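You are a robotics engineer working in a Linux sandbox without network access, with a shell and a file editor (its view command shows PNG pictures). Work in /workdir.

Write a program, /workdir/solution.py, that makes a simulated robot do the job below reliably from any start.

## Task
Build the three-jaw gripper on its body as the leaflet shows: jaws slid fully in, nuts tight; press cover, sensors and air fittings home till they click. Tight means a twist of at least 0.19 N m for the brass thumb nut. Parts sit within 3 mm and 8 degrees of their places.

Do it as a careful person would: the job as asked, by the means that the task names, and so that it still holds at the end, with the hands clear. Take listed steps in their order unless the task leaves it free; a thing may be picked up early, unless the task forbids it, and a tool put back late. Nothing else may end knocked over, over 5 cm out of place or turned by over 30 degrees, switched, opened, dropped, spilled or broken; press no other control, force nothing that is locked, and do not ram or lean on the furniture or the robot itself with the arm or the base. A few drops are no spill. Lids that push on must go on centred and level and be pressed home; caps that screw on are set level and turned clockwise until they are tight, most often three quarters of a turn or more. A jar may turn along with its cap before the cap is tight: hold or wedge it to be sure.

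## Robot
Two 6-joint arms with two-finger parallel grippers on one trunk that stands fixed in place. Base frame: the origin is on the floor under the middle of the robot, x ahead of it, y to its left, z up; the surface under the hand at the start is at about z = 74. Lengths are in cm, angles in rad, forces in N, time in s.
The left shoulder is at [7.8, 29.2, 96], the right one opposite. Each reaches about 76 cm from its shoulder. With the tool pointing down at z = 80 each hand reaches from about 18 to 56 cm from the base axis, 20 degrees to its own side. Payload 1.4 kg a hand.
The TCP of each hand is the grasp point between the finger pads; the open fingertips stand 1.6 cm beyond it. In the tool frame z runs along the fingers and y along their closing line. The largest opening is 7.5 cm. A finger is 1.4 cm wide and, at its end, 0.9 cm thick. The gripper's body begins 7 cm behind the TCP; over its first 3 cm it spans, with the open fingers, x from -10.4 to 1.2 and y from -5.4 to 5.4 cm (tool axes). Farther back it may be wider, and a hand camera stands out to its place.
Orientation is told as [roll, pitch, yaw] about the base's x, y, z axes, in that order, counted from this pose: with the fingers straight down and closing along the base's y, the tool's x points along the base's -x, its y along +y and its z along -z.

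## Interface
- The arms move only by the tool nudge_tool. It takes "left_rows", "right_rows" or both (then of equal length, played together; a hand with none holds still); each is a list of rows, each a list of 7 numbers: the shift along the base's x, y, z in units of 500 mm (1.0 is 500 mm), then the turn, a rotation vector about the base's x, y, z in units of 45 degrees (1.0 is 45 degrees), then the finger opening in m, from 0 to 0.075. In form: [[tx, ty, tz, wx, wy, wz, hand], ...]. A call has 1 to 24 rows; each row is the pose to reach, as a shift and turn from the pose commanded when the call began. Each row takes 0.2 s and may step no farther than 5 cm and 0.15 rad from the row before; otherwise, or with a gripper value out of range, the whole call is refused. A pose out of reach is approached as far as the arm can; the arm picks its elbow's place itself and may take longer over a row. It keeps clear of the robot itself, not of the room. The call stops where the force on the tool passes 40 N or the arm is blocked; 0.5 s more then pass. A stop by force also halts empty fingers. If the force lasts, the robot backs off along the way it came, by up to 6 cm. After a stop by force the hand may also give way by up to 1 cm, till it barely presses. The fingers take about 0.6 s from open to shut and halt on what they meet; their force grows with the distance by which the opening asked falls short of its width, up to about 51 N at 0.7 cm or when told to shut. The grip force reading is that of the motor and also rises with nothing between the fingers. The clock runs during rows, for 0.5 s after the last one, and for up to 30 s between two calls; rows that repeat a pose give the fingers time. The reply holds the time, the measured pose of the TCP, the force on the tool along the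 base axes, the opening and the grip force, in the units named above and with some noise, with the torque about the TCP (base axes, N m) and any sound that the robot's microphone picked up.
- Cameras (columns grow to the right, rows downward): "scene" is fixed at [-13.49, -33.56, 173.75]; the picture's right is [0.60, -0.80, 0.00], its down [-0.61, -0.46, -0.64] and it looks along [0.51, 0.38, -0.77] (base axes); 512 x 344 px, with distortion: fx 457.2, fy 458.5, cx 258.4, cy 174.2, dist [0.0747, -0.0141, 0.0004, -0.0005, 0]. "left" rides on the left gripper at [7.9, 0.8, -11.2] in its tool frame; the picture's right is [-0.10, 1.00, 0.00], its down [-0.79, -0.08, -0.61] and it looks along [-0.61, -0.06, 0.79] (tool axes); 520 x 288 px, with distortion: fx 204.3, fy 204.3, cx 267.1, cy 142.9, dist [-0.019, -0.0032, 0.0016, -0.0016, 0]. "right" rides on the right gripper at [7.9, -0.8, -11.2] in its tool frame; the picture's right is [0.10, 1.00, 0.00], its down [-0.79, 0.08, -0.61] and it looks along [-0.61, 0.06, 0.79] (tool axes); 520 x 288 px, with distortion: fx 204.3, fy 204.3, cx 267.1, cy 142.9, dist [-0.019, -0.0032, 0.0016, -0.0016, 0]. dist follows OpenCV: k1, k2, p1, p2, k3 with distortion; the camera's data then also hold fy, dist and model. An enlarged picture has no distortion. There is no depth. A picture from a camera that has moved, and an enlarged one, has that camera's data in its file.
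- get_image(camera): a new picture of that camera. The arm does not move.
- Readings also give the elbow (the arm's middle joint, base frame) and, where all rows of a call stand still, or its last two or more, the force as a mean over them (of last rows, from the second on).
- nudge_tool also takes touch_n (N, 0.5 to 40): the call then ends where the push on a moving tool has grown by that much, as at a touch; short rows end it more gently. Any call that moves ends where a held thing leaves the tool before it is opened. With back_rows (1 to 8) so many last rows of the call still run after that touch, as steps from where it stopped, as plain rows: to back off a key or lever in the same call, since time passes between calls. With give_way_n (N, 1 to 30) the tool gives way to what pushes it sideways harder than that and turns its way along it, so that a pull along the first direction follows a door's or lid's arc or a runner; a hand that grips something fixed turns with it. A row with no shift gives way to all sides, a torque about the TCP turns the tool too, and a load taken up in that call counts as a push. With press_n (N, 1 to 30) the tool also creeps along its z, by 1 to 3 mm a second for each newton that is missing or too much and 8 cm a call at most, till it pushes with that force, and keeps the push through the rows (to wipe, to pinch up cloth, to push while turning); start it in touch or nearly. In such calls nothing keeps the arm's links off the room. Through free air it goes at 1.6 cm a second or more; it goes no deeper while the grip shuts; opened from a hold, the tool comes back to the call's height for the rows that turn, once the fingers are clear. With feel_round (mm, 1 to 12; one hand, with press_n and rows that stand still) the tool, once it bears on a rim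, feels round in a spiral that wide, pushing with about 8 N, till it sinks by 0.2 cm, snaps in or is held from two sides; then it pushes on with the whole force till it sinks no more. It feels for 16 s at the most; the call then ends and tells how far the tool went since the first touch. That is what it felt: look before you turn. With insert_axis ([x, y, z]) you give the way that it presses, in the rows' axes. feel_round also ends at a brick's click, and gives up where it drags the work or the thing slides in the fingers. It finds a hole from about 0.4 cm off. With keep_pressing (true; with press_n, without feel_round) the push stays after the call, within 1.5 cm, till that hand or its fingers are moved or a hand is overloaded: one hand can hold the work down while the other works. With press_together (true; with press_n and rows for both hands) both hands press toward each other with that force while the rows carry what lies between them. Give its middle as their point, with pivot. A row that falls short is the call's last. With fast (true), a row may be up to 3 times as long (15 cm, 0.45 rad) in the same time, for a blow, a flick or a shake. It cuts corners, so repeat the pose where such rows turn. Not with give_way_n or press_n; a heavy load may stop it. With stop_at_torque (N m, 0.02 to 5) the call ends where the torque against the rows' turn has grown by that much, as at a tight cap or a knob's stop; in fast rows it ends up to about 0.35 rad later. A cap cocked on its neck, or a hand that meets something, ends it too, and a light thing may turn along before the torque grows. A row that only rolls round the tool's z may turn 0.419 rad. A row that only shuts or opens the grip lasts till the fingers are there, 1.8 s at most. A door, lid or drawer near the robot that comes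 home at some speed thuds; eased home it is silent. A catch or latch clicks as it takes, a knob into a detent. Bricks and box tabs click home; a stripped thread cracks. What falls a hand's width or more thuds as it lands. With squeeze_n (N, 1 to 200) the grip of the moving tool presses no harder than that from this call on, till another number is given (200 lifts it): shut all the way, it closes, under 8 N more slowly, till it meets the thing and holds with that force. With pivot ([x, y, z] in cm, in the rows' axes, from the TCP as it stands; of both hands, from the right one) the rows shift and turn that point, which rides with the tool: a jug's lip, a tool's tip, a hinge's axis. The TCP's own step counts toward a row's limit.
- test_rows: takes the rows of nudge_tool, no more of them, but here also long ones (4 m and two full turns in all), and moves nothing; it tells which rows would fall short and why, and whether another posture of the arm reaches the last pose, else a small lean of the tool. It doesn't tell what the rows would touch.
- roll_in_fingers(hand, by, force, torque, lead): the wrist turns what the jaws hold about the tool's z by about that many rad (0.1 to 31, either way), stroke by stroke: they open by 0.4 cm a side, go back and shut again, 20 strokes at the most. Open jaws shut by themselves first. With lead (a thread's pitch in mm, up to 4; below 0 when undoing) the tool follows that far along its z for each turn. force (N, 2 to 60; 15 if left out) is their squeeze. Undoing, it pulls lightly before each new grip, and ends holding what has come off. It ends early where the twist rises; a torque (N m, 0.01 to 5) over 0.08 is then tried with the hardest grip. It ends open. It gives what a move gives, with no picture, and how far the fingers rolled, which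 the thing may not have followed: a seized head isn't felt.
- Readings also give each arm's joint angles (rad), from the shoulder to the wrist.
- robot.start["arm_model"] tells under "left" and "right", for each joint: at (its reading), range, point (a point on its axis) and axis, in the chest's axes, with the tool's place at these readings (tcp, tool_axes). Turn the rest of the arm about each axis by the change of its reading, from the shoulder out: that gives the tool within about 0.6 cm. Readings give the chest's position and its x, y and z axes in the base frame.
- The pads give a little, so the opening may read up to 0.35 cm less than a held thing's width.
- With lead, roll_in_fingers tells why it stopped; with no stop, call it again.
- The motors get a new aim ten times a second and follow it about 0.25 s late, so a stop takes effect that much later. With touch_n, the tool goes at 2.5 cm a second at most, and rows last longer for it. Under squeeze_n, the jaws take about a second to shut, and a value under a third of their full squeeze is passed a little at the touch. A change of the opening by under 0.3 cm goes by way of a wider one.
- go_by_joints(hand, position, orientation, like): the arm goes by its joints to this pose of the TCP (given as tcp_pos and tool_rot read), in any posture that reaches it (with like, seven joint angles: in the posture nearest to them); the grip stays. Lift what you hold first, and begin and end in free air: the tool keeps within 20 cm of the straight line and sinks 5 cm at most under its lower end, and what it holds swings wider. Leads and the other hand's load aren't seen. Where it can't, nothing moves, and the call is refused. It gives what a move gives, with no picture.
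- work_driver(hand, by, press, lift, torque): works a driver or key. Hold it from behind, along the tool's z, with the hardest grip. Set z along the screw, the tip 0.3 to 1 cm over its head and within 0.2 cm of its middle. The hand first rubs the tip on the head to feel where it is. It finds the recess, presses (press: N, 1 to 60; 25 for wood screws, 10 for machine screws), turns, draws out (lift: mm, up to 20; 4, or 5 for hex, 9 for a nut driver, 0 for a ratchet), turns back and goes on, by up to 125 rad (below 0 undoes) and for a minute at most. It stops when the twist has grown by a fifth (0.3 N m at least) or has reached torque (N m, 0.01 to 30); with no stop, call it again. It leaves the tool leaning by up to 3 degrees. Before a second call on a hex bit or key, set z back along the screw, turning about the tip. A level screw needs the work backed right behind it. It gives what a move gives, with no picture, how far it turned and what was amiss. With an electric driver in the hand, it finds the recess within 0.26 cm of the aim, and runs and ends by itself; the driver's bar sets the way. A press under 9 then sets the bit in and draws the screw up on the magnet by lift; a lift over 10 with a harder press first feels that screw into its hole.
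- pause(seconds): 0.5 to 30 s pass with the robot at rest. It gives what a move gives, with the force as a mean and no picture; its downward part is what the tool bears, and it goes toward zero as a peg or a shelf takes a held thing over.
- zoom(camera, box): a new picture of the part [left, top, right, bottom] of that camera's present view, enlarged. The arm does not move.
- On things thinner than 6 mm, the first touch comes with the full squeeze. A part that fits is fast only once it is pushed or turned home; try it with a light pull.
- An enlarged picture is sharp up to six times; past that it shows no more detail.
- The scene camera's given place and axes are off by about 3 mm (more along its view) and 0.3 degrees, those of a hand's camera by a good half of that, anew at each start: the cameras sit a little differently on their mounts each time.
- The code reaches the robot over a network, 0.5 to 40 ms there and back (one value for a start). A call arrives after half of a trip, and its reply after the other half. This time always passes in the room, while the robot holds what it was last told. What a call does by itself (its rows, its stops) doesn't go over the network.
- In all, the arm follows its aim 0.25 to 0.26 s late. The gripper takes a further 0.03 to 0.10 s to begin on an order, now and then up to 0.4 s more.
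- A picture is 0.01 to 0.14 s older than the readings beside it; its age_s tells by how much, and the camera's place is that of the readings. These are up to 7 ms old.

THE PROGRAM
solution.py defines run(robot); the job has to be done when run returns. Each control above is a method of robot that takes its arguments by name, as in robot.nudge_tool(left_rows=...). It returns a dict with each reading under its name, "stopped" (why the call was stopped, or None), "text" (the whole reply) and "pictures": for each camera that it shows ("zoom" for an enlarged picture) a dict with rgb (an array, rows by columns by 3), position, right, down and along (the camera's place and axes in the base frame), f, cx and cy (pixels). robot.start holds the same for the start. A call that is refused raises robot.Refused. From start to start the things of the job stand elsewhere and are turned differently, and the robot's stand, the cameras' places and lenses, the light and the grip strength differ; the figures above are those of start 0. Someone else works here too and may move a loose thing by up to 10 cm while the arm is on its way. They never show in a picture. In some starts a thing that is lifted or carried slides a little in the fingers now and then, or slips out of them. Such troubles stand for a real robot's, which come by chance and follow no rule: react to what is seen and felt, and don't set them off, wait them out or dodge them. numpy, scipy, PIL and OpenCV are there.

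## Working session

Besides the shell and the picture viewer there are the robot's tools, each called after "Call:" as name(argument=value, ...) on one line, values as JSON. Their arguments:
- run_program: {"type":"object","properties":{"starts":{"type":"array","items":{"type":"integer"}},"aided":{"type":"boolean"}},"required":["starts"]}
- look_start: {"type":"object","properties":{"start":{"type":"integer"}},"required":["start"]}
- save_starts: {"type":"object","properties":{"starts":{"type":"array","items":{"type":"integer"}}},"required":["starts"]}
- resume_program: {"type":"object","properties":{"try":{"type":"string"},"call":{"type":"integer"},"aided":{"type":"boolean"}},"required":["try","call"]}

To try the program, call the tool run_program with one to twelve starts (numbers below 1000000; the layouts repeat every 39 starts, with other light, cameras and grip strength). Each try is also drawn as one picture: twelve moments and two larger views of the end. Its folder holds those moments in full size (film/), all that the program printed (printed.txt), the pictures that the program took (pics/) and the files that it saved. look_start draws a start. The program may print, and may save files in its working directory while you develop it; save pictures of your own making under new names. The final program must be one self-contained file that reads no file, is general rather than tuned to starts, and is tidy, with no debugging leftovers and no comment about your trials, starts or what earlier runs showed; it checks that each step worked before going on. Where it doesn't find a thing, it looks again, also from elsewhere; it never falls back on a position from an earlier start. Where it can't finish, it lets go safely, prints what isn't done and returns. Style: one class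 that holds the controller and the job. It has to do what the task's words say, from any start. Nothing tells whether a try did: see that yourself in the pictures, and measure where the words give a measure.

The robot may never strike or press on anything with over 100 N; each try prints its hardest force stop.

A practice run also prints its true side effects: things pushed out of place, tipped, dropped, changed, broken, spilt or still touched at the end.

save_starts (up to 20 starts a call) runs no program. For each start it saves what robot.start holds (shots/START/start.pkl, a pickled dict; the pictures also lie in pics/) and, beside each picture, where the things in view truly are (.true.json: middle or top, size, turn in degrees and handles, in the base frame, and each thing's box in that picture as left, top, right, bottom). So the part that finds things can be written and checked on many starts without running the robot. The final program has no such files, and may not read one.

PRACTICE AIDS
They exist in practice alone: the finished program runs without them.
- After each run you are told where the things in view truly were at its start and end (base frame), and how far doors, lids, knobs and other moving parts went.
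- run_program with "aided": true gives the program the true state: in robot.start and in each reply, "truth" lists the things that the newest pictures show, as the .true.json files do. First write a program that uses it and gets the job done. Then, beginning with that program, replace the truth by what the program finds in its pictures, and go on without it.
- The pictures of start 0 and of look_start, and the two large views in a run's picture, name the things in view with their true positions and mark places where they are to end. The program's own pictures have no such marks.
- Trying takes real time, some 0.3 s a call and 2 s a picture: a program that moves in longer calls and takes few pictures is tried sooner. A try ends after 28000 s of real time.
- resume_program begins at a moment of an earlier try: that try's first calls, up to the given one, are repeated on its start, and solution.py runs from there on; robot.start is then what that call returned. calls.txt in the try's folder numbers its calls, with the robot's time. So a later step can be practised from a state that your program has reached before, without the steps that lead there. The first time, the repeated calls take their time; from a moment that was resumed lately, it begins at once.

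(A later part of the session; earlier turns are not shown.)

View /workdir/runs/045_start151/film.png

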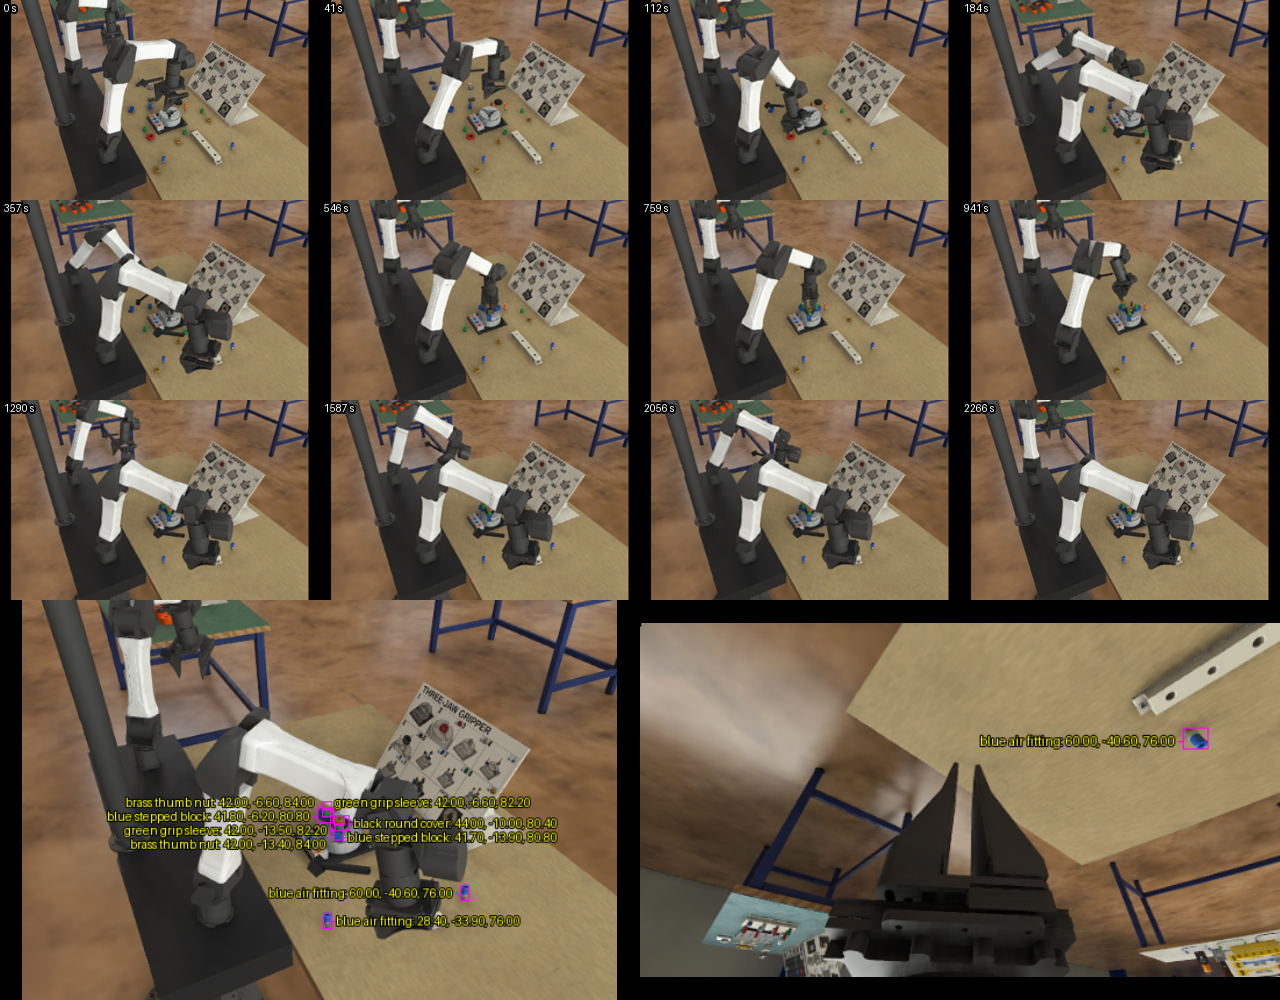

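```bash
cd /workdir; cat src/f_map.py
```

```text
    # ---- keeping track of the loose parts

    def colours(self, view):
        tone = table_tone(view, self.things())
        if tone is not None:
            self.table[view.name] = tone
        return colour_maps(view, self.table.get(view.name, np.array([0.08, -0.25, 4.9])))

    def inspect(self, arm, colour, place, expected=None):
        """Enlarges a place and tells which part of this colour is there, as this camera has it, or None.

        A part that is expected there may be told by its edges alone."""
        view = self.look(arm, place[None], 3.6 if colour in ("grey", "orange", "blue") else 2.6)
        things = self.things(expected)
        likeness, known = self.colours(view)[colour], open_ground(view, colour, things)
        near = sorted(blobs(view, likeness * known, 0.6), key=lambda blob: norm(blob[1] - place))[:2]
        found = [identify(view, likeness, known, colour, uv, 0.3 * span, self.floor, things)
                 for uv, spot, span in near if norm(spot - place) < 4.5]
        alike = paint(view, [(p.kind.shape, p.T) for p in self.built], [colour])
        found = [part for part in found if part and part.score > (0.33 if colour == "grey" else 0.27)
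                 and alike[paint(view, [(part.kind.shape, part.T)], [colour]) > 0].mean() < 0.4
                 and distance(apply(part.T, part.kind.shape.middle)[None, None], [(BODY, self.body)])[0] > -0.2]
        if expected and not any(part.kind is expected.kind for part in found):
            T, support = follow(view, expected, 0.3, things)
            self.log("by edges", expected.kind.name, support)
            found += [Rec(kind=expected.kind, T=T, rest=-1, score=support)] * (support > 0.62)
        found = [part for part in found if expected and part.kind is expected.kind] or found
        self.show(view, "inspect", [(p.kind.shape, p.T) for p in found], [(p.kind.name, p.rest, round(p.score, 2)) for p in found])
        return min(found, key=lambda part: norm(part.T[:2, 3] - place[:2]), default=None)

    def enter(self, part):
        """Puts a part on the list of loose ones, in place of any that it overlaps."""
        middle = apply(part.T, part.kind.shape.middle)
        same = [p for p in self.loose if norm((apply(p.T, p.kind.shape.middle) - middle)[:2])
                < (1.9 if p.kind.colour == part.kind.colour else 0.8)]
        self.loose = [p for p in self.loose if p not in same] + [part]
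        return part

    def scan(self, arm):
        """Takes a wide picture, drops the parts that are gone and looks closely at what is new."""
        view = self.look(arm)
        maps = self.colours(view)
        for part in list(self.loose):
            shape, colour = part.kind.shape, part.kind.colour
            mine = paint(view, [(shape, part.T)], [colour]) > 0
            others = paint(view, view.covers + self.things(part)) > 0
            if mine.sum() > 60 and inside(view, pixels(view, apply(part.T, shape.points))).all():
                if others[mine].mean() < 0.2 and maps[colour][mine & ~others].mean() < 0.12:
                    self.loose.remove(part)
        for colour, likeness in maps.items():
            known = open_ground(view, colour, self.things())
            known *= 1 - grown(paint(view, [(p.kind.shape, p.T) for p in self.loose
                                            if colour in p.kind.shape.colours]), 5)
            for _, place, _ in blobs(view, likeness * known, 2.5 if colour == "grey" else 0.8):
                if norm(place[:2] - view.T[:2, 3]) < 1.7 * (view.T[2, 3] - TABLE) + 4:
                    part = self.inspect(arm, colour, place)
                    if part:
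                        self.enter(part)
        self.show(view, "scan", [(p.kind.shape, p.T) for p in self.loose], len(self.loose))

    def missing(self, kind):
        return kind.count - sum(part.kind is kind for part in self.built + self.loose)

    def survey(self, kinds, shift=0.0):
        """Looks over the table, place by place, till none of these kinds is missing."""
        x = self.body[0, 3] + shift
        places = [(-14, 12), (10, 12), (-14, 36), (8, 36), (-22, 24), (18, 26), (-4, 48)]
        for arm in sorted(self.arms, key=lambda a: a.parked):
            side = np.sign(arm.base[1])
            for dx, y in places:
                if not any(self.missing(kind) > 0 for kind in kinds):
                    return
                poses, joints = self.viewpoints(arm, np.array([max(x + dx, 24), side * (y + shift), TABLE]), 31,
                                                (-0.4, -0.2, 0, 0.2, 0.4, 0.6))
                if len(poses) and self.visit(arm, poses[np.argmin(0.5 * np.abs(joints[:, 5]) - poses[:, 2, 0])]):
                    self.scan(arm)

    def mark_field(self):
        """Notes the area that the things stand in. Only there is the table known to be."""
        corners = [apply(T, shape.points)[:, :2] for shape, T in self.things() if shape is not STAND]
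        self.field = cv2.convexHull(np.vstack(corners).astype(np.float32))

    # ---- planning grips

    def grips(self, kind):
        """Poses of the tool in the part's frame, with the widths to pinch and how little each is liked."""
        poses, widths, dislike = [], [], []
        for point, width, turns, pitches in kind.holds:
            turns = turns or ([0.0] if kind.axial else np.arange(0, 2 * np.pi, np.pi / 12))
            for pitch in np.radians(pitches):
                these = tool_at(np.array(point), leaning(np.array(turns), pitch), PAD)
                these = these[distance(apply(these, hand_points(width + 0.4)), [(kind.shape, np.eye(4))]) > -0.12]
                poses += list(these)
                widths += [width] * len(these)
                dislike += [min(2.5 * (pitch - 0.25) ** 2, 2.5 + 0.2 * abs(pitch))] * len(these)
        return Rec(poses=np.array(poses), widths=np.array(widths), dislike=np.array(dislike))

    def options(self, kind, grips, places, spare, part=None, now=None, slack=0.0):
        """For each arm and grip, the cost and the tool's pose of the best way to hold the part at its places.

        The first place is where the fingers open or shut, the others lie on the way there. It costs to come near
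        other things or the end of the arm's reach, and to have something between the camera and the part."""
        things, loose = self.things(part), [(p.kind.shape, p.T) for p in self.loose if p is not part]
        spins = about(2, np.radians(np.arange(0, 360, 360 if not kind.axial else 10 if len(grips.poses) > 1 else 2)))
        poses = np.array(places)[:, None, None] @ spins[None, None] @ grips.poses[None, :, None]
        level = np.abs(poses[0, ..., 2, 1]) < 0.3
        reach = np.array([backward(arm, poses)[1].min(0) for arm in self.arms]) + slack / 5
        tried = level & (reach.max(0) > 0.08) & (apply(poses[0], CAMERA)[..., 2] > TABLE + 1.5)
        room, berth, sight = np.full((3, *tried.shape), -1.0)
        for width in np.unique(grips.widths):
            these = tried & (grips.widths == width)[:, None]
            if these.any():
                gaps = [self.clearance(None, P[these], width + spare, things, 1.5) for P in poses]
                room[these] = slack + np.min(gaps, 0)
                hand = hand_points(round(width + spare, 1))
                berth[these] = np.min([distance(apply(P[these], hand), loose, 2.5) for P in poses[[0, -2]]], 0)
                pad, eye = apply(poses[0][these], PAD)[:, None], apply(poses[0][these], CAMERA)[:, None]
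                rays = [pad + np.linspace(0.14, 0.8, 10)[:, None] * (eye + up * UP - pad) for up in (0, 5)]
                sight[these] = distance(np.hstack(rays), things, 1.0)
        cost = (0.15 / np.maximum(room, 0.02) + 0.8 / np.maximum(berth, 0.2) - 0.3 + 5 * poses[0, ..., 2, 1] ** 2
                + 2 * np.clip(0.6 - sight, 0, 1) + 0.08 / np.maximum(reach - 0.05, 0.01)
                + np.where((room > 0.02) & (reach > 0.08), 0, np.inf))
        for k, arm in enumerate(self.arms):
            for X in arm.shunned:
                apart = norm((poses[0] - X)[..., :3, 3], axis=2) / 6 + norm((poses[0] - X)[..., :3, :3], axis=(2, 3))
                cost[k] += 4 * np.maximum(1 - apart, 0)
        if now:
            cost += 0.2 * norm(poses[0, ..., :3, :3] - now.take[:3, :3], axis=(2, 3))
            cost[[arm is not now.arm for arm in self.arms]] += 1
        best = cost.argmin(2)
        return cost.min(2), poses[0][np.arange(len(grips.poses)), best]

    def spots(self, kind, rests, but=None, falls=((0.0, 0.0),)):
        """Free places on the table where a part can be set down in these rests, to be gripped anew.

        Where the hand cannot get low enough, the part is let go from a height and at a tilt out of falls."""
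        places = np.array([(x, y, TABLE + 1) for x in range(24, 60, 2) for y in range(-36, 37, 2)
                           if cv2.pointPolygonTest(self.field, (x, y), True) > -0.5])
        merit = np.minimum(distance(places[:, None], self.things(but), 9.0), 0.7 * (places[:, 0] - 17))
        far = np.array([norm(places[:, :2] - base[:2], axis=1) for base in ARM_BASE.values()])
        both = merit - 0.4 * np.maximum(far.max(0) - 46, 0)
        chosen = {both.argmax(), np.where(norm(places - places[both.argmax()], axis=1) > 8, both, -99).argmax()}
        chosen |= {(merit - 0.2 * np.abs(reach - 40)).argmax() for reach in far}
        spots = []
        for place, rest, (height, share) in product([places[k] for k in chosen if merit[k] > 4], rests, falls):
            for yaw in [0] if kind.axial and abs(rest[2, 2]) > 0.99 and not share else np.arange(8) * np.pi / 4:
                T = pose((*(place - apply(about(2, yaw) @ rest, kind.shape.middle))[:2], TABLE), yaw * UP)
                spots += [Rec(kind=kind, seat=None, T=T @ rest, way=rise(T @ release),
                              price=2 * height + 4 * share + (rest[2, 2] < 0.99))
                          for release in releases(kind, rest, height, share)]
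        return spots

    def plan(self, parts, goals, now=None):
        """The first leg of the cheapest way to bring one of the parts to one of the goals, or None.

        If one grip won't do, the way leads over free spots. With `now`, the plan under way, its pose is preferred."""
        kind, but = parts[0].kind, parts[0]
        grips = self.grips(kind)
        slack = 0.15 if now else 0.0
        takes = [self.options(kind, grips, rise(part.T), 1.2, part, now, slack) for part in parts]
        if not any(np.isfinite(cost).any() for cost, _ in takes):
            return None
        ends = [Rec(goal=goal, put=self.options(kind, grips, goal.way, 0.9, but if now else None, None, slack),
                    onward=goal.price) for goal in goals]
        upright, fallen, regrips = kind.rests[:1], kind.rests[1:], {}
        for rests, falls, enough in (([], [], 4), (upright, [(0, 0)], 12),
                                     (upright, [(1, 0), (1, 0.35), (0.8, 0.7)], 15),
                                     (fallen, [(0, 0), (1, 0)], 25), (fallen, [(1, 0.55)], 0)):
            for spot in self.spots(kind, rests, but, falls):
                put, key = self.options(kind, grips, spot.way, 1.2, but), spot.T.tobytes()
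                if np.isfinite(put[0]).any():
                    regrips[key] = regrips.get(key) or self.options(kind, grips, rise(spot.T), 1.2, but)
                    ends.append(Rec(goal=spot, put=put, take=regrips[key], onward=np.inf))
            for _ in range(4):
                onward = np.min([end.put[0] + end.onward for end in ends], 0) + grips.dislike
                for end in ends[len(goals):]:
                    end.onward = (end.take[0] + onward).min() + end.goal.price + 2.5
            cost = np.array([[take[0] + end.put[0] + grips.dislike + end.onward for end in ends] for take in takes])
            if now or cost.min() < enough:
                break
        p, e, a, g = np.unravel_index(cost.argmin(), cost.shape)
        if np.isfinite(cost.min()):
            return Rec(cost=cost.min(), arm=self.arms[a], part=parts[p], goal=ends[e].goal, width=grips.widths[g],
                       take=takes[p][1][a, g], put=ends[e].put[1][a, g])
        return None

    # ---- taking

    def vantage(self, arm, part, hover, used):
        """The hovering pose, or else another, from which the camera looks down on all of the part. Poses near the
        used ones are avoided."""
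        middle, whole = apply(part.T, part.kind.shape.middle), self.cameras[arm.hand]
        points = (apply(part.T, part.kind.shape.points) - middle) * 1.2 + middle
        points, things = points[::len(points) // 40 + 1], self.things(part)
        others = [X for away, aside in ((19, 0), (23, 0), (23, 7 * np.sign(40 - middle[0])), (30, 0))
                  for X in self.viewpoints(arm, middle + (aside, 0, 0), away, (-0.4, -0.1, 0.2, 0.45, 0.7))[0]]

        def merit(X):
            view = Rec(T=X @ arm.mount, K=whole.K, size=whole.size)
            covers = [(fingers(round(arm.opening, 1)), X), *things]
            shown = (inside(view, pixels(view, points), 12) & ~hidden(view, points, covers)).mean()
            ray = unit(view.T[:3, 3] - middle)
            alike = max([norm(ray - unit(apply(P, CAMERA) - middle)) < 0.35 for P in used], default=0)
            return (min(shown, 0.85) - 1.5 * max(0.66 - ray[2], ray[2] - 0.96, 0) - 0.4 * alike + 0.08 * (X is hover)
                    - 0.02 * norm(X[:3, :3] - hover[:3, :3]) - 0.012 * max(norm(view.T[:3, 3] - middle) - 23, 0))

        return max([hover, *others], key=merit)

    def find_again(self, arm, part, hover):
        """Looks at a listed part from close by, from up to three sides. Returns it as it lies now."""
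        kind, used = part.kind, []
        for _ in range(3):
            used.append(self.vantage(arm, part, hover, used))
            if not self.visit(arm, used[-1]):
                continue
            self.scan(arm)
            near = [(norm(apply(p.T, kind.shape.middle) - apply(part.T, kind.shape.middle)), p)
                    for p in self.loose if p.kind is kind]
            away, listed = min(near, key=lambda pair: pair[0], default=(np.inf, None))
            if away < 12:
                part = listed
                self.loose.remove(listed)
            seen = self.inspect(arm, kind.colour, apply(part.T, kind.shape.middle), part)
            if seen and self.enter(seen).kind is kind:
                for other in [p for p in self.loose if p is not seen and norm(p.T[:2, 3] - seen.T[:2, 3]) < 7]:
                    again = self.inspect(arm, other.kind.colour, apply(other.T, other.kind.shape.middle), other)
                    if again and again.kind is other.kind and norm(again.T[:3, 3] - other.T[:3, 3]) < 1.5:
                        other.T = again.T
                return seen
        raise Trouble(f"the {kind.name} is no longer where it was")

    def over(self, plan, gap):
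        """The plan's gripping pose, lifted till the fingers' pads are this far over the part."""
        top = apply(plan.part.T, plan.part.kind.shape.points)[:, 2].max()
        return lift(max(gap, top + gap - apply(plan.take, PAD)[2])) @ plan.take

    def approach(self, plan):
        """Looks at the plan's part again and brings the hand over it. Returns the plan that then holds."""
        for _ in range(3):
            arm, kind = plan.arm, plan.part.kind
            self.grip(arm, plan.width + 1.2)
            part = self.find_again(arm, plan.part, self.over(plan, 4.0))
            plan = self.plan([part], [plan.goal], plan)
            if plan is None:
                raise Trouble(f"the {kind.name} cannot be gripped as planned")
            if plan.arm is arm:
                room = self.clearance(None, np.array(rise(plan.take)), plan.width + 1.2, self.things(part)).min()
                arm.opening, hover = min(plan.width + np.clip(0.6 + room, 1.2, 2.2), 7.5), self.over(plan, 4.0)
                away = twist(inv(arm.tool) @ hover)
                (self.move if norm(away[:3]) < 3.5 and norm(away[3:]) < 0.5 else self.travel)(arm, hover)
                if self.reaches(arm, plan.take):
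                    return plan
                arm.shunned.append(plan.take)
                raise Trouble(f"the robot's stand is in the way to the {kind.name}")
        raise Trouble(f"no steady view of the {kind.name}")

    def refit(self, arm, part, slack):
        """The pose of a part that lies between or before the open fingers, as the hand's camera now has it."""
        view = self.look(arm, apply(part.T, part.kind.shape.points), 0.5)
        T, support = follow(view, part, slack, self.things(part))
        self.show(view, "between", [(part.kind.shape, T)], support, T[:3, 3] - part.T[:3, 3], twist(inv(part.T) @ T)[3:])
        if support < 0.3:
            self.loose = [p for p in self.loose if p is not part]
            raise Trouble(f"the {part.kind.name} has been moved")
        return T

    def close_on(self, plan):
        """Comes down round the plan's part, aiming anew on the way, and shuts the fingers on it."""
        arm, part, kind = plan.arm, plan.part, plan.part.kind
        pinch = apply(inv(part.T) @ plan.take, PAD)
        self.move(arm, self.over(plan, 1.3), speed=6)
        part.T = self.refit(arm, part, 0.3)
        aim = tool_at(apply(part.T, pinch), plan.take, PAD)
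        aside = pose((aim[:3, 3] - plan.take[:3, 3]) * (1, 1, 0))
        self.move(arm, aside @ forward(arm, arm.aim), lift(0.5) @ aim, speed=5)
        self.reach(arm, aim)
        held = inv(arm.tool) @ self.refit(arm, part, 0.1)
        self.pinch(arm, plan.width, kind)
        held = pose((0, -apply(held, pinch)[1], 0)) @ righted(held, pinch, held[:3, 2] * (1, 0, 1))
        arm.held = Rec(kind=kind, T=held, width=plan.width, pinch=pinch, doubt=0.0)

    def pinch(self, arm, width, kind):
        self.grip(arm, 0, 2, squeeze_n=200)
        self.log("gripped", kind.name, arm.hand, arm.width, width, "pitch", np.degrees(np.arcsin(-arm.tool[2, 0])))
        if not -0.45 < arm.width - width < 0.2:
            raise Trouble(f"the fingers did not close on the {kind.name}")

    def take(self, plan):
        """Grips the plan's part and lifts it. Returns the plan that it came to."""
        try:
            plan = self.approach(plan)
            self.close_on(plan)
        except self.faults:
            plan.arm.shunned.append(plan.take)
            raise
        self.loose.remove(plan.part)
        self.move(plan.arm, lift(5) @ plan.take)
        return plan

    def measure_held(self, arm):
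        """Finds the part between the fingers afresh, searching more widely where it is not found as it was.

        It counts as tilted in them only where that fits clearly better."""
        held = arm.held
        if not self.still_held(arm):
            raise Trouble(f"the {held.kind.name} has slipped out of the fingers")
        grip = pose(held.pinch, np.arctan2(-held.T[1, 0], held.T[1, 1]) * UP)
        shape, last = mesh(placed(held.kind.shape.solids, inv(grip))), arm.tool @ held.T @ grip
        firm, free = np.array([(0.2, 0.1, 0.2, 0.003, 0.004, 0.06), (0.3, 0.15, 0.3, 0.01, 0.08, 0.1)])
        others, found = self.things(), []

        def merit(fit):
            return fit[1] - (abs((inv(arm.tool) @ fit[0])[1, 3]) > 0.4)

        for margin, drops, tilts, spins in ((0.6, [0], (0, -0.12, 0.12), [0]),
                                            (1.6, [0], np.arange(-0.75, 0.8, 0.15), (0, -0.3, 0.3)),
                                            (2.8, (0.8, 1.6, 2.4, 3.2), np.arange(-0.4, 0.5, 0.2), [0])):
            view = self.look(arm, apply(last, shape.points), margin)
            view.covers = view.covers[:1]
            turned = [lift(-drop) @ last @ about(1, tilt) @ about(2, spin)
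                      for drop, tilt, spin in product(drops, tilts, spins if held.kind is JAW else [0])]
            reach = 30 if any(drops) else 50 + 40 * margin
            guesses = slide(view, shape, turned, reach, others, keep=int(2 + 2 * margin))
            fits = [track(view, shape, T, free, others, (10, 7, 4, 3, 2)) for T in [last] + guesses]
            tilted = polish(view, shape, max(fits, key=merit)[0], free, others)
            slid = righted(tilted[0], np.zeros(3), last[:3, 2])
            straight = max([polish(view, shape, T, firm, others) for T in (last, slid)], key=merit)
            found.append(tilted if merit(tilted) > merit(straight) + 0.06 else straight)
            T, _ = best = max(found, key=merit)
            self.show(view, "held", [(shape, found[-1][0])], found[-1][1], tilted[1], twist(inv(last) @ found[-1][0]), (inv(arm.tool) @ found[-1][0])[:3, 3])
            if merit(best) > (0.48 if norm(T[:3, 3] - last[:3, 3]) < 0.6 else 0.7):
                break
        if merit(best) < 0.33:
            held.doubt = 3.2
            raise Trouble(f"the {held.kind.name} is not recognised in the fingers")
        held.T = inv(arm.tool) @ T @ inv(grip)
        if norm(apply(held.T, held.pinch) - PAD) > 1.3:
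            held.doubt = 0.8
            raise Trouble(f"the {held.kind.name} has slid in the fingers")

    def holding_at(self, arm, place):
        """The tool's pose that brings the held part to a place; a round part keeps its turn."""
        now = forward(arm, arm.aim) @ arm.held.T
        if arm.held.kind.axial:
            place = pose(place[:3, 3] - now[:3, 3]) @ righted(now, np.zeros(3), place[:3, 2])
        return place @ inv(arm.held.T)

    def carry(self, arm, *places, **options):
        poses = [self.holding_at(arm, place) for place in places]
        if backward(arm, np.array(poses))[1].min() < 0.01:
            raise Trouble(f"the {arm.held.kind.name} is held so that its place is out of reach")
        self.move(arm, *poses, **options)

    def off(self, arm, place, point=(0, 0, 0)):
        """How far a point of the held part is from where it is to be, along the place's axes."""
        return apply(inv(place) @ arm.tool @ arm.held.T, np.array(point, float)) - point

    def bring(self, arm, goals):
        """Carries the held part to just over the goal that suits its grip best. Returns that goal."""
        held, k = arm.held, self.arms.index(arm)
        grip = Rec(poses=inv(held.T)[None], widths=np.array([held.width]))
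        ways = [(*[x[k, 0] for x in self.options(held.kind, grip, goal.way, 0.7, slack=0.2)], goal) for goal in goals]
        cost, put, goal = min(ways, key=lambda way: way[0] + way[2].price, default=(np.inf, None, None))
        self.log("bring", cost, goal and goal.way[0][:3, 3])
        if not np.isfinite(cost):
            raise Trouble(f"the {held.kind.name} is held so that it cannot be put in")
        self.travel(arm, goal.way[-1] @ inv(goal.way[0]) @ put)
        return goal

    def relax(self, arm):
        """Aims the joints where they are, so that the hand no longer pushes on anything."""
        self.move(arm, arm.tool)

    def let_go(self, arm, spare=0.9, away=4.5):
        """Opens the fingers and lifts the hand off."""
        width, arm.held = arm.held.width if arm.held else arm.width, None
        self.grip(arm, width + spare, 2)
        self.move(arm, lift(away / 2) @ arm.tool, raised(arm, arm.tool, away), speed=5)

    def set_down(self, arm, spot):
        self.scan(arm)
        if distance(apply(spot.way[0], spot.kind.shape.points)[None], self.things())[0] < 1.5:
            raise Trouble("something has been put on the free spot")
        doubt = arm.held.doubt
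        self.settle(arm, self.holding_at(arm, lift(0.7 + doubt) @ spot.way[0]))
        for depth in np.arange(0.3 - doubt, 1.2, 0.4):
            self.carry(arm, lift(-depth) @ spot.way[0], speed=1.5)
            self.log("set down", (arm.tool @ arm.held.T)[:3, 3] - spot.way[0][:3, 3], arm.force)
            if (arm.tool @ arm.held.T)[2, 3] - spot.way[0][2, 3] > 0.35 + 0.1 * doubt - depth:
                break
        self.relax(arm)
        self.enter(Rec(kind=spot.kind, T=spot.T))
        self.let_go(arm, 1.2)

    def drag(self, part, start, shift):
        """Sets one open fingertip down at a point on or beside a part, and draws it along. Returns the arm."""
        leans = np.ravel(np.array([0.2, 0.45, 0.7, 0.95, 1.15])[:, None] * (1, -1))
        turns = (about(2, np.arange(24) * np.pi / 12)[:, None] @ about(0, leans) @ DOWN).reshape(-1, 4, 4)
        across = turns[:, :3, 1]
        poses = pose(start - apply(turns, TIP) + 4.2 * np.sign(across[:, 2:]) * across) @ turns
        way = pose([(*share * shift[:2], height) for share, height in ((0, 5), (0, 1), (0.5, 1), (1, 1), (1, 5))])
        room = np.min([self.clearance(None, P @ poses, 7.5, self.things(part)) for P in way], 0)
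        reach = np.array([backward(arm, way[:, None] @ poses)[1].min(0) for arm in self.arms])
        merit = np.minimum(np.minimum(room - 0.2, 10 * (reach - 0.1)), 1.5) * (1 + np.abs(across @ unit(shift)))
        a, k = np.unravel_index(merit.argmax(), merit.shape)
        self.log("drag", part.kind.name, start, shift, a, room[k], reach[a, k], across[k])
        if merit[a, k] <= 0:
            raise Trouble(f"the {part.kind.name} is out of the fingers' reach")
        arm = self.arms[a]
        arm.opening = 7.5
        self.travel(arm, lift(4) @ poses[k])
        self.settle(arm, lift(2) @ poses[k])
        X = pose(apply(self.refit(arm, part, 0.3) - part.T, part.kind.shape.middle) * (1, 1, 0)) @ poses[k]
        self.settle(arm, lift(1.4) @ X, 0.7)
        for P in (X, pose(shift) @ X):
            self.move(arm, P, speed=2, force=-2 * UP)
            self.log("dragged", arm.tool[:3, 3] - P[:3, 3], arm.force)
        self.move(arm, lift(1.5) @ arm.tool, lift(5) @ arm.tool, speed=4)
        return arm

    def pull_clear(self, part):
        """Drags a part that cannot be gripped where it is toward the arms and away from other things."""
        shape, middle = part.kind.shape, apply(part.T, part.kind.shape.middle)
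        arm = min(self.arms, key=lambda arm: norm(middle - arm.base))
        part = self.find_again(arm, part, arm.home)
        points, middle = apply(part.T, shape.points), apply(part.T, shape.middle)
        ways = apply(about(2, np.arange(24) * np.pi / 12), (1.0, 0, 0))
        starts = middle - ways * (((middle - points) @ ways.T).max(0) + 0.7)[:, None]
        starts[:, 2], things = min(points[:, 2].max(), points[:, 2].min() + 1.4), self.things(part)
        rooms = np.array([distance(points + (far * ways + 0.5 * UP)[:, None], things, 4.0) for far in (0, 1.5, 3, 6)])
        blocked = (rooms.min(0) < min(rooms[0, 0] - 0.1, 0.5)) | (distance(starts[:, None], things) < 0.9)
        far = np.min([norm((middle + 6 * ways - base)[:, :2], axis=1) for base in ARM_BASE.values()], 0)
        outside = [min(cv2.pointPolygonTest(self.field, end[:2].tolist(), True), 0) for end in middle + 6 * ways]
        k = np.argmax(rooms[-1] - np.maximum(far - 58, 0) - 10 * blocked + outside)
        arm = self.drag(part, starts[k], 6.5 * ways[k])
        part.T = pose(6 * ways[k]) @ part.T
        self.find_again(arm, part, arm.tool)
        return arm

    def show(self, *a):
        pass

    def log(self, *a):
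        pass
```

```bash
cd /workdir; cat src/g_skills.py
```

```text
    # ---- seeing the work

    def stack(self, slot):
        return [part for part in self.built if slot is not None and part.goal.slot == slot]

    def find_stack(self, view, B, stack):
        """The pose of a jaw with what is on it, which may have slid out of its slot a little."""
        foot, shift = stack[0].goal.seat, B @ inv(self.body)
        shape = mesh([s for p in stack for s in placed(p.kind.shape.solids, inv(foot) @ p.goal.seat)])
        others = [(BODY, B)] + [(p.kind.shape, shift @ p.T) for p in self.loose + self.built if p not in stack]
        last = (inv(self.body @ foot) @ stack[0].T)[0, 3]
        T, support = B @ foot, 0.0
        for out in sorted(np.arange(0, 3.3, 0.25), key=lambda x: abs(x - last)):
            fit = track(view, shape, B @ foot @ pose((out, 0, 0)), (0.3, 0.06, 0.04, 0.005, 0.005, 0.015), others,
                        (6, 4, 3, 2), 3)
            T, support = max((T, support), fit, key=lambda f: f[1])
            if support > 0.7 and abs(out - last) > 0.25:
                break
        self.show(view, "stack", [(shape, T)], support, twist(inv(B @ foot) @ T))
        if support < 0.25:
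            raise Trouble("a jaw is not seen well")
        for part in stack:
            part.T = inv(shift) @ T @ inv(foot) @ part.goal.seat
        return T

    def sight(self, arm, goal):
        """Looks at a goal. Returns the view, and the body's and the seat's pose as this view has them."""
        marks = [apply(goal.seat, (0, 0, 0)), apply(goal.seat, (0, 0, goal.entry))]
        marks += [BODY_TOP * UP] * (goal.slot is not None)
        view = self.look(arm, apply(self.body, np.array(marks)), 3.5)
        stack = self.stack(goal.slot)
        firm = [part for part in self.built if part.goal.done and part not in stack]
        work = mesh(BODY.solids + [s for p in firm for s in placed(p.kind.shape.solids, inv(self.body) @ p.T)])
        others = [(p.kind.shape, p.T) for p in self.loose + self.built if p not in firm]
        fits = [track(view, work, T, (0.3, 0.3, 0.3, 0.01, 0.01, 0.01), others, (8, 5, 3, 2, 2), prior=self.body)
                for T in [self.body] + slide(view, work, [self.body], 40, others)]
        B, support = max(fits, key=lambda fit: fit[1] - 0.1 * norm(fit[0][:3, 3] - self.body[:3, 3]))
        self.show(view, "body", [(work, B)], support, twist(inv(self.body) @ B))
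        if support < 0.38:
            raise Trouble("the body is not seen well")
        below = [part for part in stack if part.goal is not goal]
        if not below:
            return view, B, B @ goal.seat
        return view, B, self.find_stack(view, B, below) @ inv(below[0].goal.seat) @ goal.seat

    def locate(self, arm, part):
        """Finds a part that has been put in. Returns its pose as the view has it, and its twist from its seat."""
        goal, shape = part.goal, part.kind.shape
        view, B, seat = self.sight(arm, goal)
        others = [(other, B @ inv(self.body) @ T) for other, T in self.things(part)]
        shifts = [(x, 0, 0) for x in np.arange(0, 4.1, 0.4)] if part.kind is JAW else [
            (0, 0, z) for z in np.arange(0, goal.entry + 0.1, 0.35)]
        fits = [track(view, shape, T, (0.15, 0.15, 0.2, 0.04, 0.04, 0.08), others, (8, 5, 3, 2, 2), 3)
                for T in seat @ pose(shifts)]
        if part.kind is RING and max(support for _, support in fits) < 0.55:
            fits += [track(view, shape, seat @ lift(2.0) @ about(2, yaw) @ about(1, tilt) @ pose(-shape.middle),
                           (0.2, 0.2, 0.3, 0.15, 0.15, 0.08), others, (10, 8, 5, 3, 2, 2), 3)
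                     for yaw, tilt in product(np.arange(24) * np.pi / 12, (0.6, 0.9, 1.1, 1.3, 1.5))]
        T, support = max(fits, key=lambda fit: fit[1] - 0.03 * norm(fit[0][:3, 3] - seat[:3, 3]))
        miss = twist(inv(seat) @ T) * (1, 1, 1, 1, 1, not part.kind.axial)
        self.show(view, "done", [(shape, T)], part.kind.name, support, miss)
        if support < 0.35:
            return None, None
        part.T = self.body @ inv(B) @ T
        return T, miss

    def view_of(self, goal, turn):
        """Brings a camera to see a goal; each turn gives another view. Returns the arm."""
        middle = apply(self.body @ goal.seat, (0, 0, 1.0))
        choices = [(abs(q[5] - 0.7 * (-1) ** turn * (turn > 0)) + 0.05 * norm(middle - arm.base), arm, X)
                   for arm in self.arms for away in (18, 21, 24)
                   for X, q in zip(*self.viewpoints(arm, middle, away, (0.2, 0.35, 0.5)))]
        if not choices:
            raise Trouble(f"no view of the {goal.kind.name}")
        _, arm, X = min(choices, key=lambda choice: choice[0])
        self.travel(arm, X)
        return arm

    # ---- putting parts in

    def line_up(self, arm, goal, over):
        """Measures the held part and its seat, and comes to rest with the part at this pose from the seat."""
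        self.measure_held(arm)
        seat = self.sight(arm, goal)[2]
        self.carry(arm, seat @ over, speed=6, shake=1.0)
        self.measure_held(arm)
        return self.sight(arm, goal)[2]

    def view_error(self, arm, seat, sunk):
        """A camera errs mostly along its view. Tells where to aim across the seat, if the held part seems to have
        sunk this far into what it stands on, and which way the view runs."""
        ray = seat[:3, :3].T @ arm.tool[:3, :3] @ unit(PAD - CAMERA)
        return 0.6 * np.clip(sunk + 0.08, -0.45, 0.3) * ray[:2] / min(ray[2], -0.35), unit(ray[:2])

    def dips(self, arm, goal):
        """Dips the held part at its hole or stud again and again, each time allowing for the last miss.

        Whenever it may have entered, this yields the seat and the pose that the part was aimed at."""
        for steps in ([(0, 0), (0, 0), (0.15, 0), (-0.15, 0)], [(0, 0), (0, 0.13), (0, -0.13), (0.28, 0)],
                      [(0, 0), (0.14, 0.14), (0.14, -0.14), (-0.28, 0)]):
            seat, shift, sunk = self.line_up(arm, goal, lift(goal.entry + 0.8)), np.zeros(3), -0.08
            for along, across in steps:
                middle, (x, y) = self.view_error(arm, seat, sunk)
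                mouth = seat @ pose((*(middle + (along * x - across * y, along * y + across * x)), goal.entry))
                for _ in range(3):
                    self.carry(arm, mouth @ pose(shift + 0.7 * UP), mouth @ pose(shift - 0.7 * UP), speed=1.5)
                    *miss, sunk = self.off(arm, mouth)
                    self.log("dip", (along, across), np.r_[middle, miss, sunk])
                    if sunk < (-0.12 if goal.kind is NUT else -0.34) or norm(miss) < 0.09:
                        yield seat, mouth @ pose(shift - 0.7 * UP)
                    if norm(miss) < 0.09:
                        break
                    shift[:2] -= 0.6 * np.clip(miss, -0.4, 0.4)
            self.carry(arm, seat @ lift(goal.entry + 2.0), speed=4)
        raise Trouble(f"the {goal.kind.name} does not go in")

    def enter_hole(self, arm, goal, push, depth):
        """Finds the hole or stud, so that the held part sinks this deep under this push. Returns the seat."""
        for seat, aim in self.dips(arm, goal):
            self.carry(arm, aim @ lift(min(0.35 - depth, -0.15)), speed=1.5, force=-push * UP)
            self.log("probe", self.off(arm, seat @ lift(goal.entry)))
            if self.off(arm, seat)[2] < goal.entry - depth:
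                return seat

    def lower_in(self, arm, goal):
        """Lowers the held part into the bore or onto a stud, and lets it go."""
        seat = self.enter_hole(arm, goal, *((0.0, 0.36) if goal.kind is RING else (1.0, 0.7)))
        force = seat[:3, :3] @ (-0.5 * (goal.slot is not None), 0, -1.5)
        for k in range(9):
            height = self.off(arm, seat)[2]
            if height < goal.release + 0.05:
                break
            lower = seat @ lift(max(height - 1.5, goal.release - 0.1))
            self.carry(arm, lower, speed=2, force=force, shake=0.5 * (k > 3))
            self.log("lower", self.off(arm, seat))
        if self.off(arm, seat)[2] > goal.release + 0.6:
            raise Trouble(f"the {goal.kind.name} sticks on its way down")
        self.relax(arm)
        self.let_go(arm)

    def press_in(self, arm, goal):
        """Presses the held part in, harder and harder, till it clicks."""
        self.clicked = False
        seat = self.enter_hole(arm, goal, *((1.0, 0.55) if goal.kind is COVER else (6.0, 0.68)))
        for push in (4, 7, 10, 14, 18, 22, 25)[goal.kind is not COVER:]:
            if self.clicked:
                break
            self.carry(arm, seat @ lift(max(self.off(arm, seat)[2] - 0.3, 0)), speed=2, force=-push * UP)
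            self.log("press", push, self.off(arm, seat))
        if not self.clicked:
            raise Trouble(f"the {goal.kind.name} does not click")
        goal.clicked = True
        self.relax(arm)
        self.let_go(arm)

    def push_jaw(self, arm, seat):
        """Slides the held jaw on till it is home. The push is aimed at its foot, so that it doesn't tilt and jam.
        Returns how far out it then seems."""
        inward = -seat[:3, 0]
        for k in range(8):
            out = self.off(arm, seat)[0]
            last = out < 0.9
            self.carry(arm, seat @ pose((max(out - 1.5, 0), 0, 0)), speed=1.5, force=inward * (3 if last else 2),
                       shake=0.6 * (last or k > 3))
            self.log("push", self.off(arm, seat), twist(inv(seat) @ arm.tool @ arm.held.T)[3:])
            if last and self.off(arm, seat)[0] < 0.1:
                break
        for push in (1.5, 0.5):
            self.move(arm, arm.tool, force=push * inward)
        return self.off(arm, seat)[0]

    def shove(self, arm, seat, force, shake=0.6):
        """Pushes the held jaw from where it is. Returns how far out its nose then seems."""
        ahead = seat @ pose(self.off(arm, seat) - (0.1, 0, 0))
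        self.carry(arm, ahead, speed=1.5, force=seat[:3, :3] @ force, shake=shake)
        self.log("shove", force, self.off(arm, seat, NOSE), twist(inv(seat) @ arm.tool @ arm.held.T)[3:])
        return self.off(arm, seat, NOSE)[0]

    def find_slot(self, arm, seat, asides):
        """Feels with the held jaw's nose for the body's face, down it for the ledge, and along that for the slot.
        Tells whether the nose is in."""
        self.carry(arm, seat @ pose((MOUTH, 0, 0.45)), seat @ pose((FACE - 0.6, 0, 0.45)), speed=1.5)
        face = max(self.off(arm, seat, NOSE)[0], FACE - 0.4)
        self.carry(arm, seat @ pose((face - 0.3, 0, -0.5)), speed=1.5, force=seat[:3, :3] @ (-0.5, 0, -1.5))
        _, _, ledge = self.off(arm, seat, NOSE)
        middle, shift, tried = self.view_error(arm, seat, ledge)[0][1], 0.0, []
        self.log("land", face, self.off(arm, seat, NOSE), middle)
        if not -0.75 < ledge < 0.6:
            return False
        entered = face - 0.55  # a push on the face itself bends the arm by less than this
        for aside in middle + np.copysign(1, middle) * np.array(asides):
            if any(abs(aside - y) < 0.1 for y in tried):
                continue
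            for _ in range(3):
                out, y, _ = self.off(arm, seat, NOSE)
                if abs(y - aside) < 0.09 or out < entered:
                    break
                spot = seat @ pose((face + 0.3, aside + shift, ledge))
                self.carry(arm, spot @ lift(0.6), spot @ pose((-0.3, 0, 0.3)), spot @ pose((-0.6, 0, -0.4)), speed=1.5)
                shift -= 0.6 * np.clip(self.off(arm, seat, NOSE)[1] - aside, -0.4, 0.4)
                self.log("hop", aside, self.off(arm, seat, NOSE))
            if self.shove(arm, seat, (-4, 0, -2.5)) < entered:
                return True
            tried.append(self.off(arm, seat, NOSE)[1])
        return any(self.shove(arm, seat, (-3, side, -3), 0.8) < entered for side in (2, -2, 3, -3, 4.5, -4.5))

    def slide_in(self, arm, goal):
        """Sets the held jaw's nose in its slot and slides the jaw home."""
        for asides in ((0, 0.22, -0.22, 0.44), (0, 0.2, -0.2, 0.42, -0.42), (0.1, -0.1, 0.32, -0.32, 0.55, -0.55)):
            seat = self.line_up(arm, goal, pose((MOUTH + 0.2, 0, 0.7)))
            if self.find_slot(arm, seat, asides):
                self.measure_held(arm)
                if self.off(arm, seat, NOSE)[0] < FACE - 0.3 and self.push_jaw(arm, seat) < 1.5:
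                    self.let_go(arm, 1.0)
                    return
            self.back_out(arm, goal)
        raise Trouble("the jaw does not enter its slot")

    def start_nut(self, arm, goal):
        """Sets the held nut level on its stud, starts it on the thread and lets it go."""
        for seat, _ in self.dips(arm, goal):
            self.measure_held(arm)
            seat = self.sight(arm, goal)[2]
            miss = self.off(arm, seat)
            self.log("perch", miss)
            across = seat[:3, :2] @ miss[:2] @ arm.tool[:3, 1]
            if abs(across) < 0.14 and norm(miss[:2]) < min(0.2, goal.entry + 0.03 - miss[2]):
                poses = pose(seat[:3, 3]) @ about(2, -np.arange(0, 1.3, 0.2)) @ pose(-seat[:3, 3]) @ arm.tool
                free = np.cumprod(backward(arm, poses)[1] > 0.03).astype(bool)
                self.move(arm, arm.tool, *poses[free], force=seat[:3, :3] @ (-0.5, 0, -2))
                self.relax(arm)
                self.let_go(arm, 1.2, 3.0)
                return

    def back_out(self, arm, goal):
        """Takes the held part out of its slot or hole, or off its stud."""
        seat = self.body @ goal.seat
        self.relax(arm)
        out, _, height = self.off(arm, seat)
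        if goal.kind is JAW and height < 1 and out < MOUTH + 0.5:
            self.move(arm, pose((MOUTH + 0.6 - out) * seat[:3, 0]) @ arm.tool, speed=2, force=1.5 * seat[:3, 0])
        self.move(arm, lift(max(goal.entry + 2.5 - height, 0.5)) @ arm.tool, speed=3)

    # ---- finishing what has been put in

    def regrip(self, part):
        """Grips a part that is on the body. Returns the arm."""
        grips = self.grips(part.kind)
        cost, poses = self.options(part.kind, grips, rise(part.T), 1.2, part)
        a, g = np.unravel_index((cost + grips.dislike).argmin(), cost.shape)
        if not np.isfinite(cost[a, g]):
            raise Trouble(f"the {part.kind.name} cannot be gripped again")
        plan = Rec(arm=self.arms[a], part=part, take=poses[a, g], width=grips.widths[g])
        plan.arm.opening = plan.width + 1.2
        self.travel(plan.arm, lift(5) @ plan.take)
        self.close_on(plan)
        return plan.arm

    def slide_home(self, slot):
        """Grips the topmost part on a jaw and pushes the jaw fully in."""
        stack = self.stack(slot)
        arm = self.regrip(stack[-1])
        width, arm.held = arm.held.width, None
        view, B, seat = self.sight(arm, stack[0].goal)
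        arm.held = Rec(kind=JAW, T=inv(arm.tool) @ self.find_stack(view, B, stack), width=width)
        try:
            self.push_jaw(arm, seat)
        finally:
            self.let_go(arm, 1.2)
        return arm

    def stroke(self, arm, nut):
        """The longest free clockwise sweep of the tool round a nut, as turns of the tool a tenth of a rad apart."""
        best, things = [], self.things(nut)
        for pitch in (0.15, 0.0, 0.3, -0.15, 0.45, 0.6, 0.75, -0.3):
            turns = leaning(-np.arange(0, 4 * np.pi, 0.1), pitch)
            poses = tool_at(apply(nut.T, NUT_GRIP) + np.array([[[0, 0, 3]], [[0, 0, 0]]]), turns, PAD)
            free = (backward(arm, poses)[1].min(0) > 0.13) & (self.clearance(None, poses[1], 3.7, things) > 0.5)
            for first, last in np.flatnonzero(np.diff(np.r_[0, free, 0])).reshape(-1, 2):
                best = turns[first:last] if last - first > len(best) + 3 else best
        return best

    def turn_nut(self, arm, poses, inward, pace, idle):
        """One stroke with the nut gripped, in pieces that get short once the twist grows. Idle collects the
        readings of the free turning. Returns how many of the poses were used, and whether the nut is tight."""
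        done, twists = 0, [0.0] * 8
        while done < len(poses) - 1:
            piece = poses[done + 1:done + 1 + pace]
            done += len(piece)
            self.move(arm, *piece, force=0.7 * inward - UP)
            reading = (arm.torque + np.cross(arm.tool[:3, 3] - apply(arm.tool, PAD), arm.force) / 100)[2]
            twists.append(reading - np.median(idle))
            self.log("twist", done, reading, twists[-1]) if twists[-1] > 0.09 else None
            if min(twists[-2:]) > 2 * TIGHT or min(twists[-3:]) > 1.45 * TIGHT or np.median(twists[-8:]) > 1.3 * TIGHT:
                return done, True
            if twists[-1] > 0.1:
                pace = 1
            else:
                idle.append(reading)
                pace = max(pace, 3)
        return done, False

    def tighten(self, nut):
        """Turns a nut down stroke by stroke till it is tight on its sleeve. Returns the arm."""
        arm, turns = max(((arm, self.stroke(arm, nut)) for arm in self.arms),
                         key=lambda choice: len(choice[1]) * (1.0 if choice[0].parked else 1.3))
        self.log("stroke", arm.hand, len(turns), len(turns) and np.degrees(np.arcsin(-turns[0][2, 0])))
        if len(turns) < 5:
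            raise Trouble("there is no room to turn a nut")
        inward, idle = -(self.body @ nut.goal.seat)[:3, 0], [0.1] * 3
        arm.opening = 3.7
        self.travel(arm, tool_at(apply(nut.T, NUT_GRIP) + 3 * UP, turns[0], PAD))
        for _ in range(600 // len(turns)):
            T, miss = self.locate(arm, nut)
            if T is None or norm(miss[:2]) > 0.4:
                raise Trouble("the nut is not seen on its stud")
            poses = tool_at(apply(T, NUT_GRIP), turns, PAD)
            self.reach(arm, poses[0])
            self.pinch(arm, NUT.holds[0][1], NUT)
            done, tight = self.turn_nut(arm, poses, inward, 13 if miss[2] > 0.3 else 3, idle)
            if tight and miss[2] < 0.4:
                for push in (2.5, 1.5, 0.5):
                    self.move(arm, arm.tool, force=push * inward)
                self.let_go(arm, 1.3, 3.0)
                nut.tight = True
                return arm
            if tight:
                self.move(arm, *poses[done::-1])
                done = 0
            self.relax(arm)
            self.grip(arm, 3.7, 2)
            self.move(arm, *poses[done::-1])
        raise Trouble("a nut does not get tight")

    def finish(self, part, arm=None):
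        """Checks a part that has been put in and does one thing that it still needs. Returns the arm that did it,
        or None if nothing is left to do."""
        goal = part.goal
        for turn in range(3):
            arm = self.view_of(goal, turn) if turn or arm is None else arm
            T, miss = self.locate(arm, part)
            if T is not None or goal.clicked:
                break
        else:
            self.built.remove(part)
            raise Trouble(f"the {part.kind.name} is not in its place")
        if part.kind is NUT and not part.tight and norm(miss[:2]) < 0.4:
            return self.tighten(part)
        if goal.clicked or part.kind is JAW or part.tight or (
                goal.skill != self.press_in and norm(miss[:3]) < 0.3 and norm(miss[3:]) < 0.13):
            out = (inv(self.body @ goal.seat) @ self.stack(goal.slot)[0].T)[0, 3] if goal.slot is not None else 0.0
            if out > (0.18 if part.kind in (JAW, NUT) else 0.6):
                return self.slide_home(goal.slot)
            part.T = self.body @ goal.seat @ pose((max(out, 0), 0, 0))
            return None
        if part.kind is RING and abs(part.T[2, 2]) < 0.95:
            downhill = unit(part.T[:3, 2] * (1, 1, 0)) * np.sign(part.T[2, 2])
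            start = apply(self.body, (BODY_TOP - 0.3) * UP) + 1.25 * downhill
            return self.drag(part, start, -2.6 * downhill - 0.5 * UP)
        arm = self.regrip(part)
        self.built.remove(part)
        self.put_in(arm, goal, True)
        return arm
```

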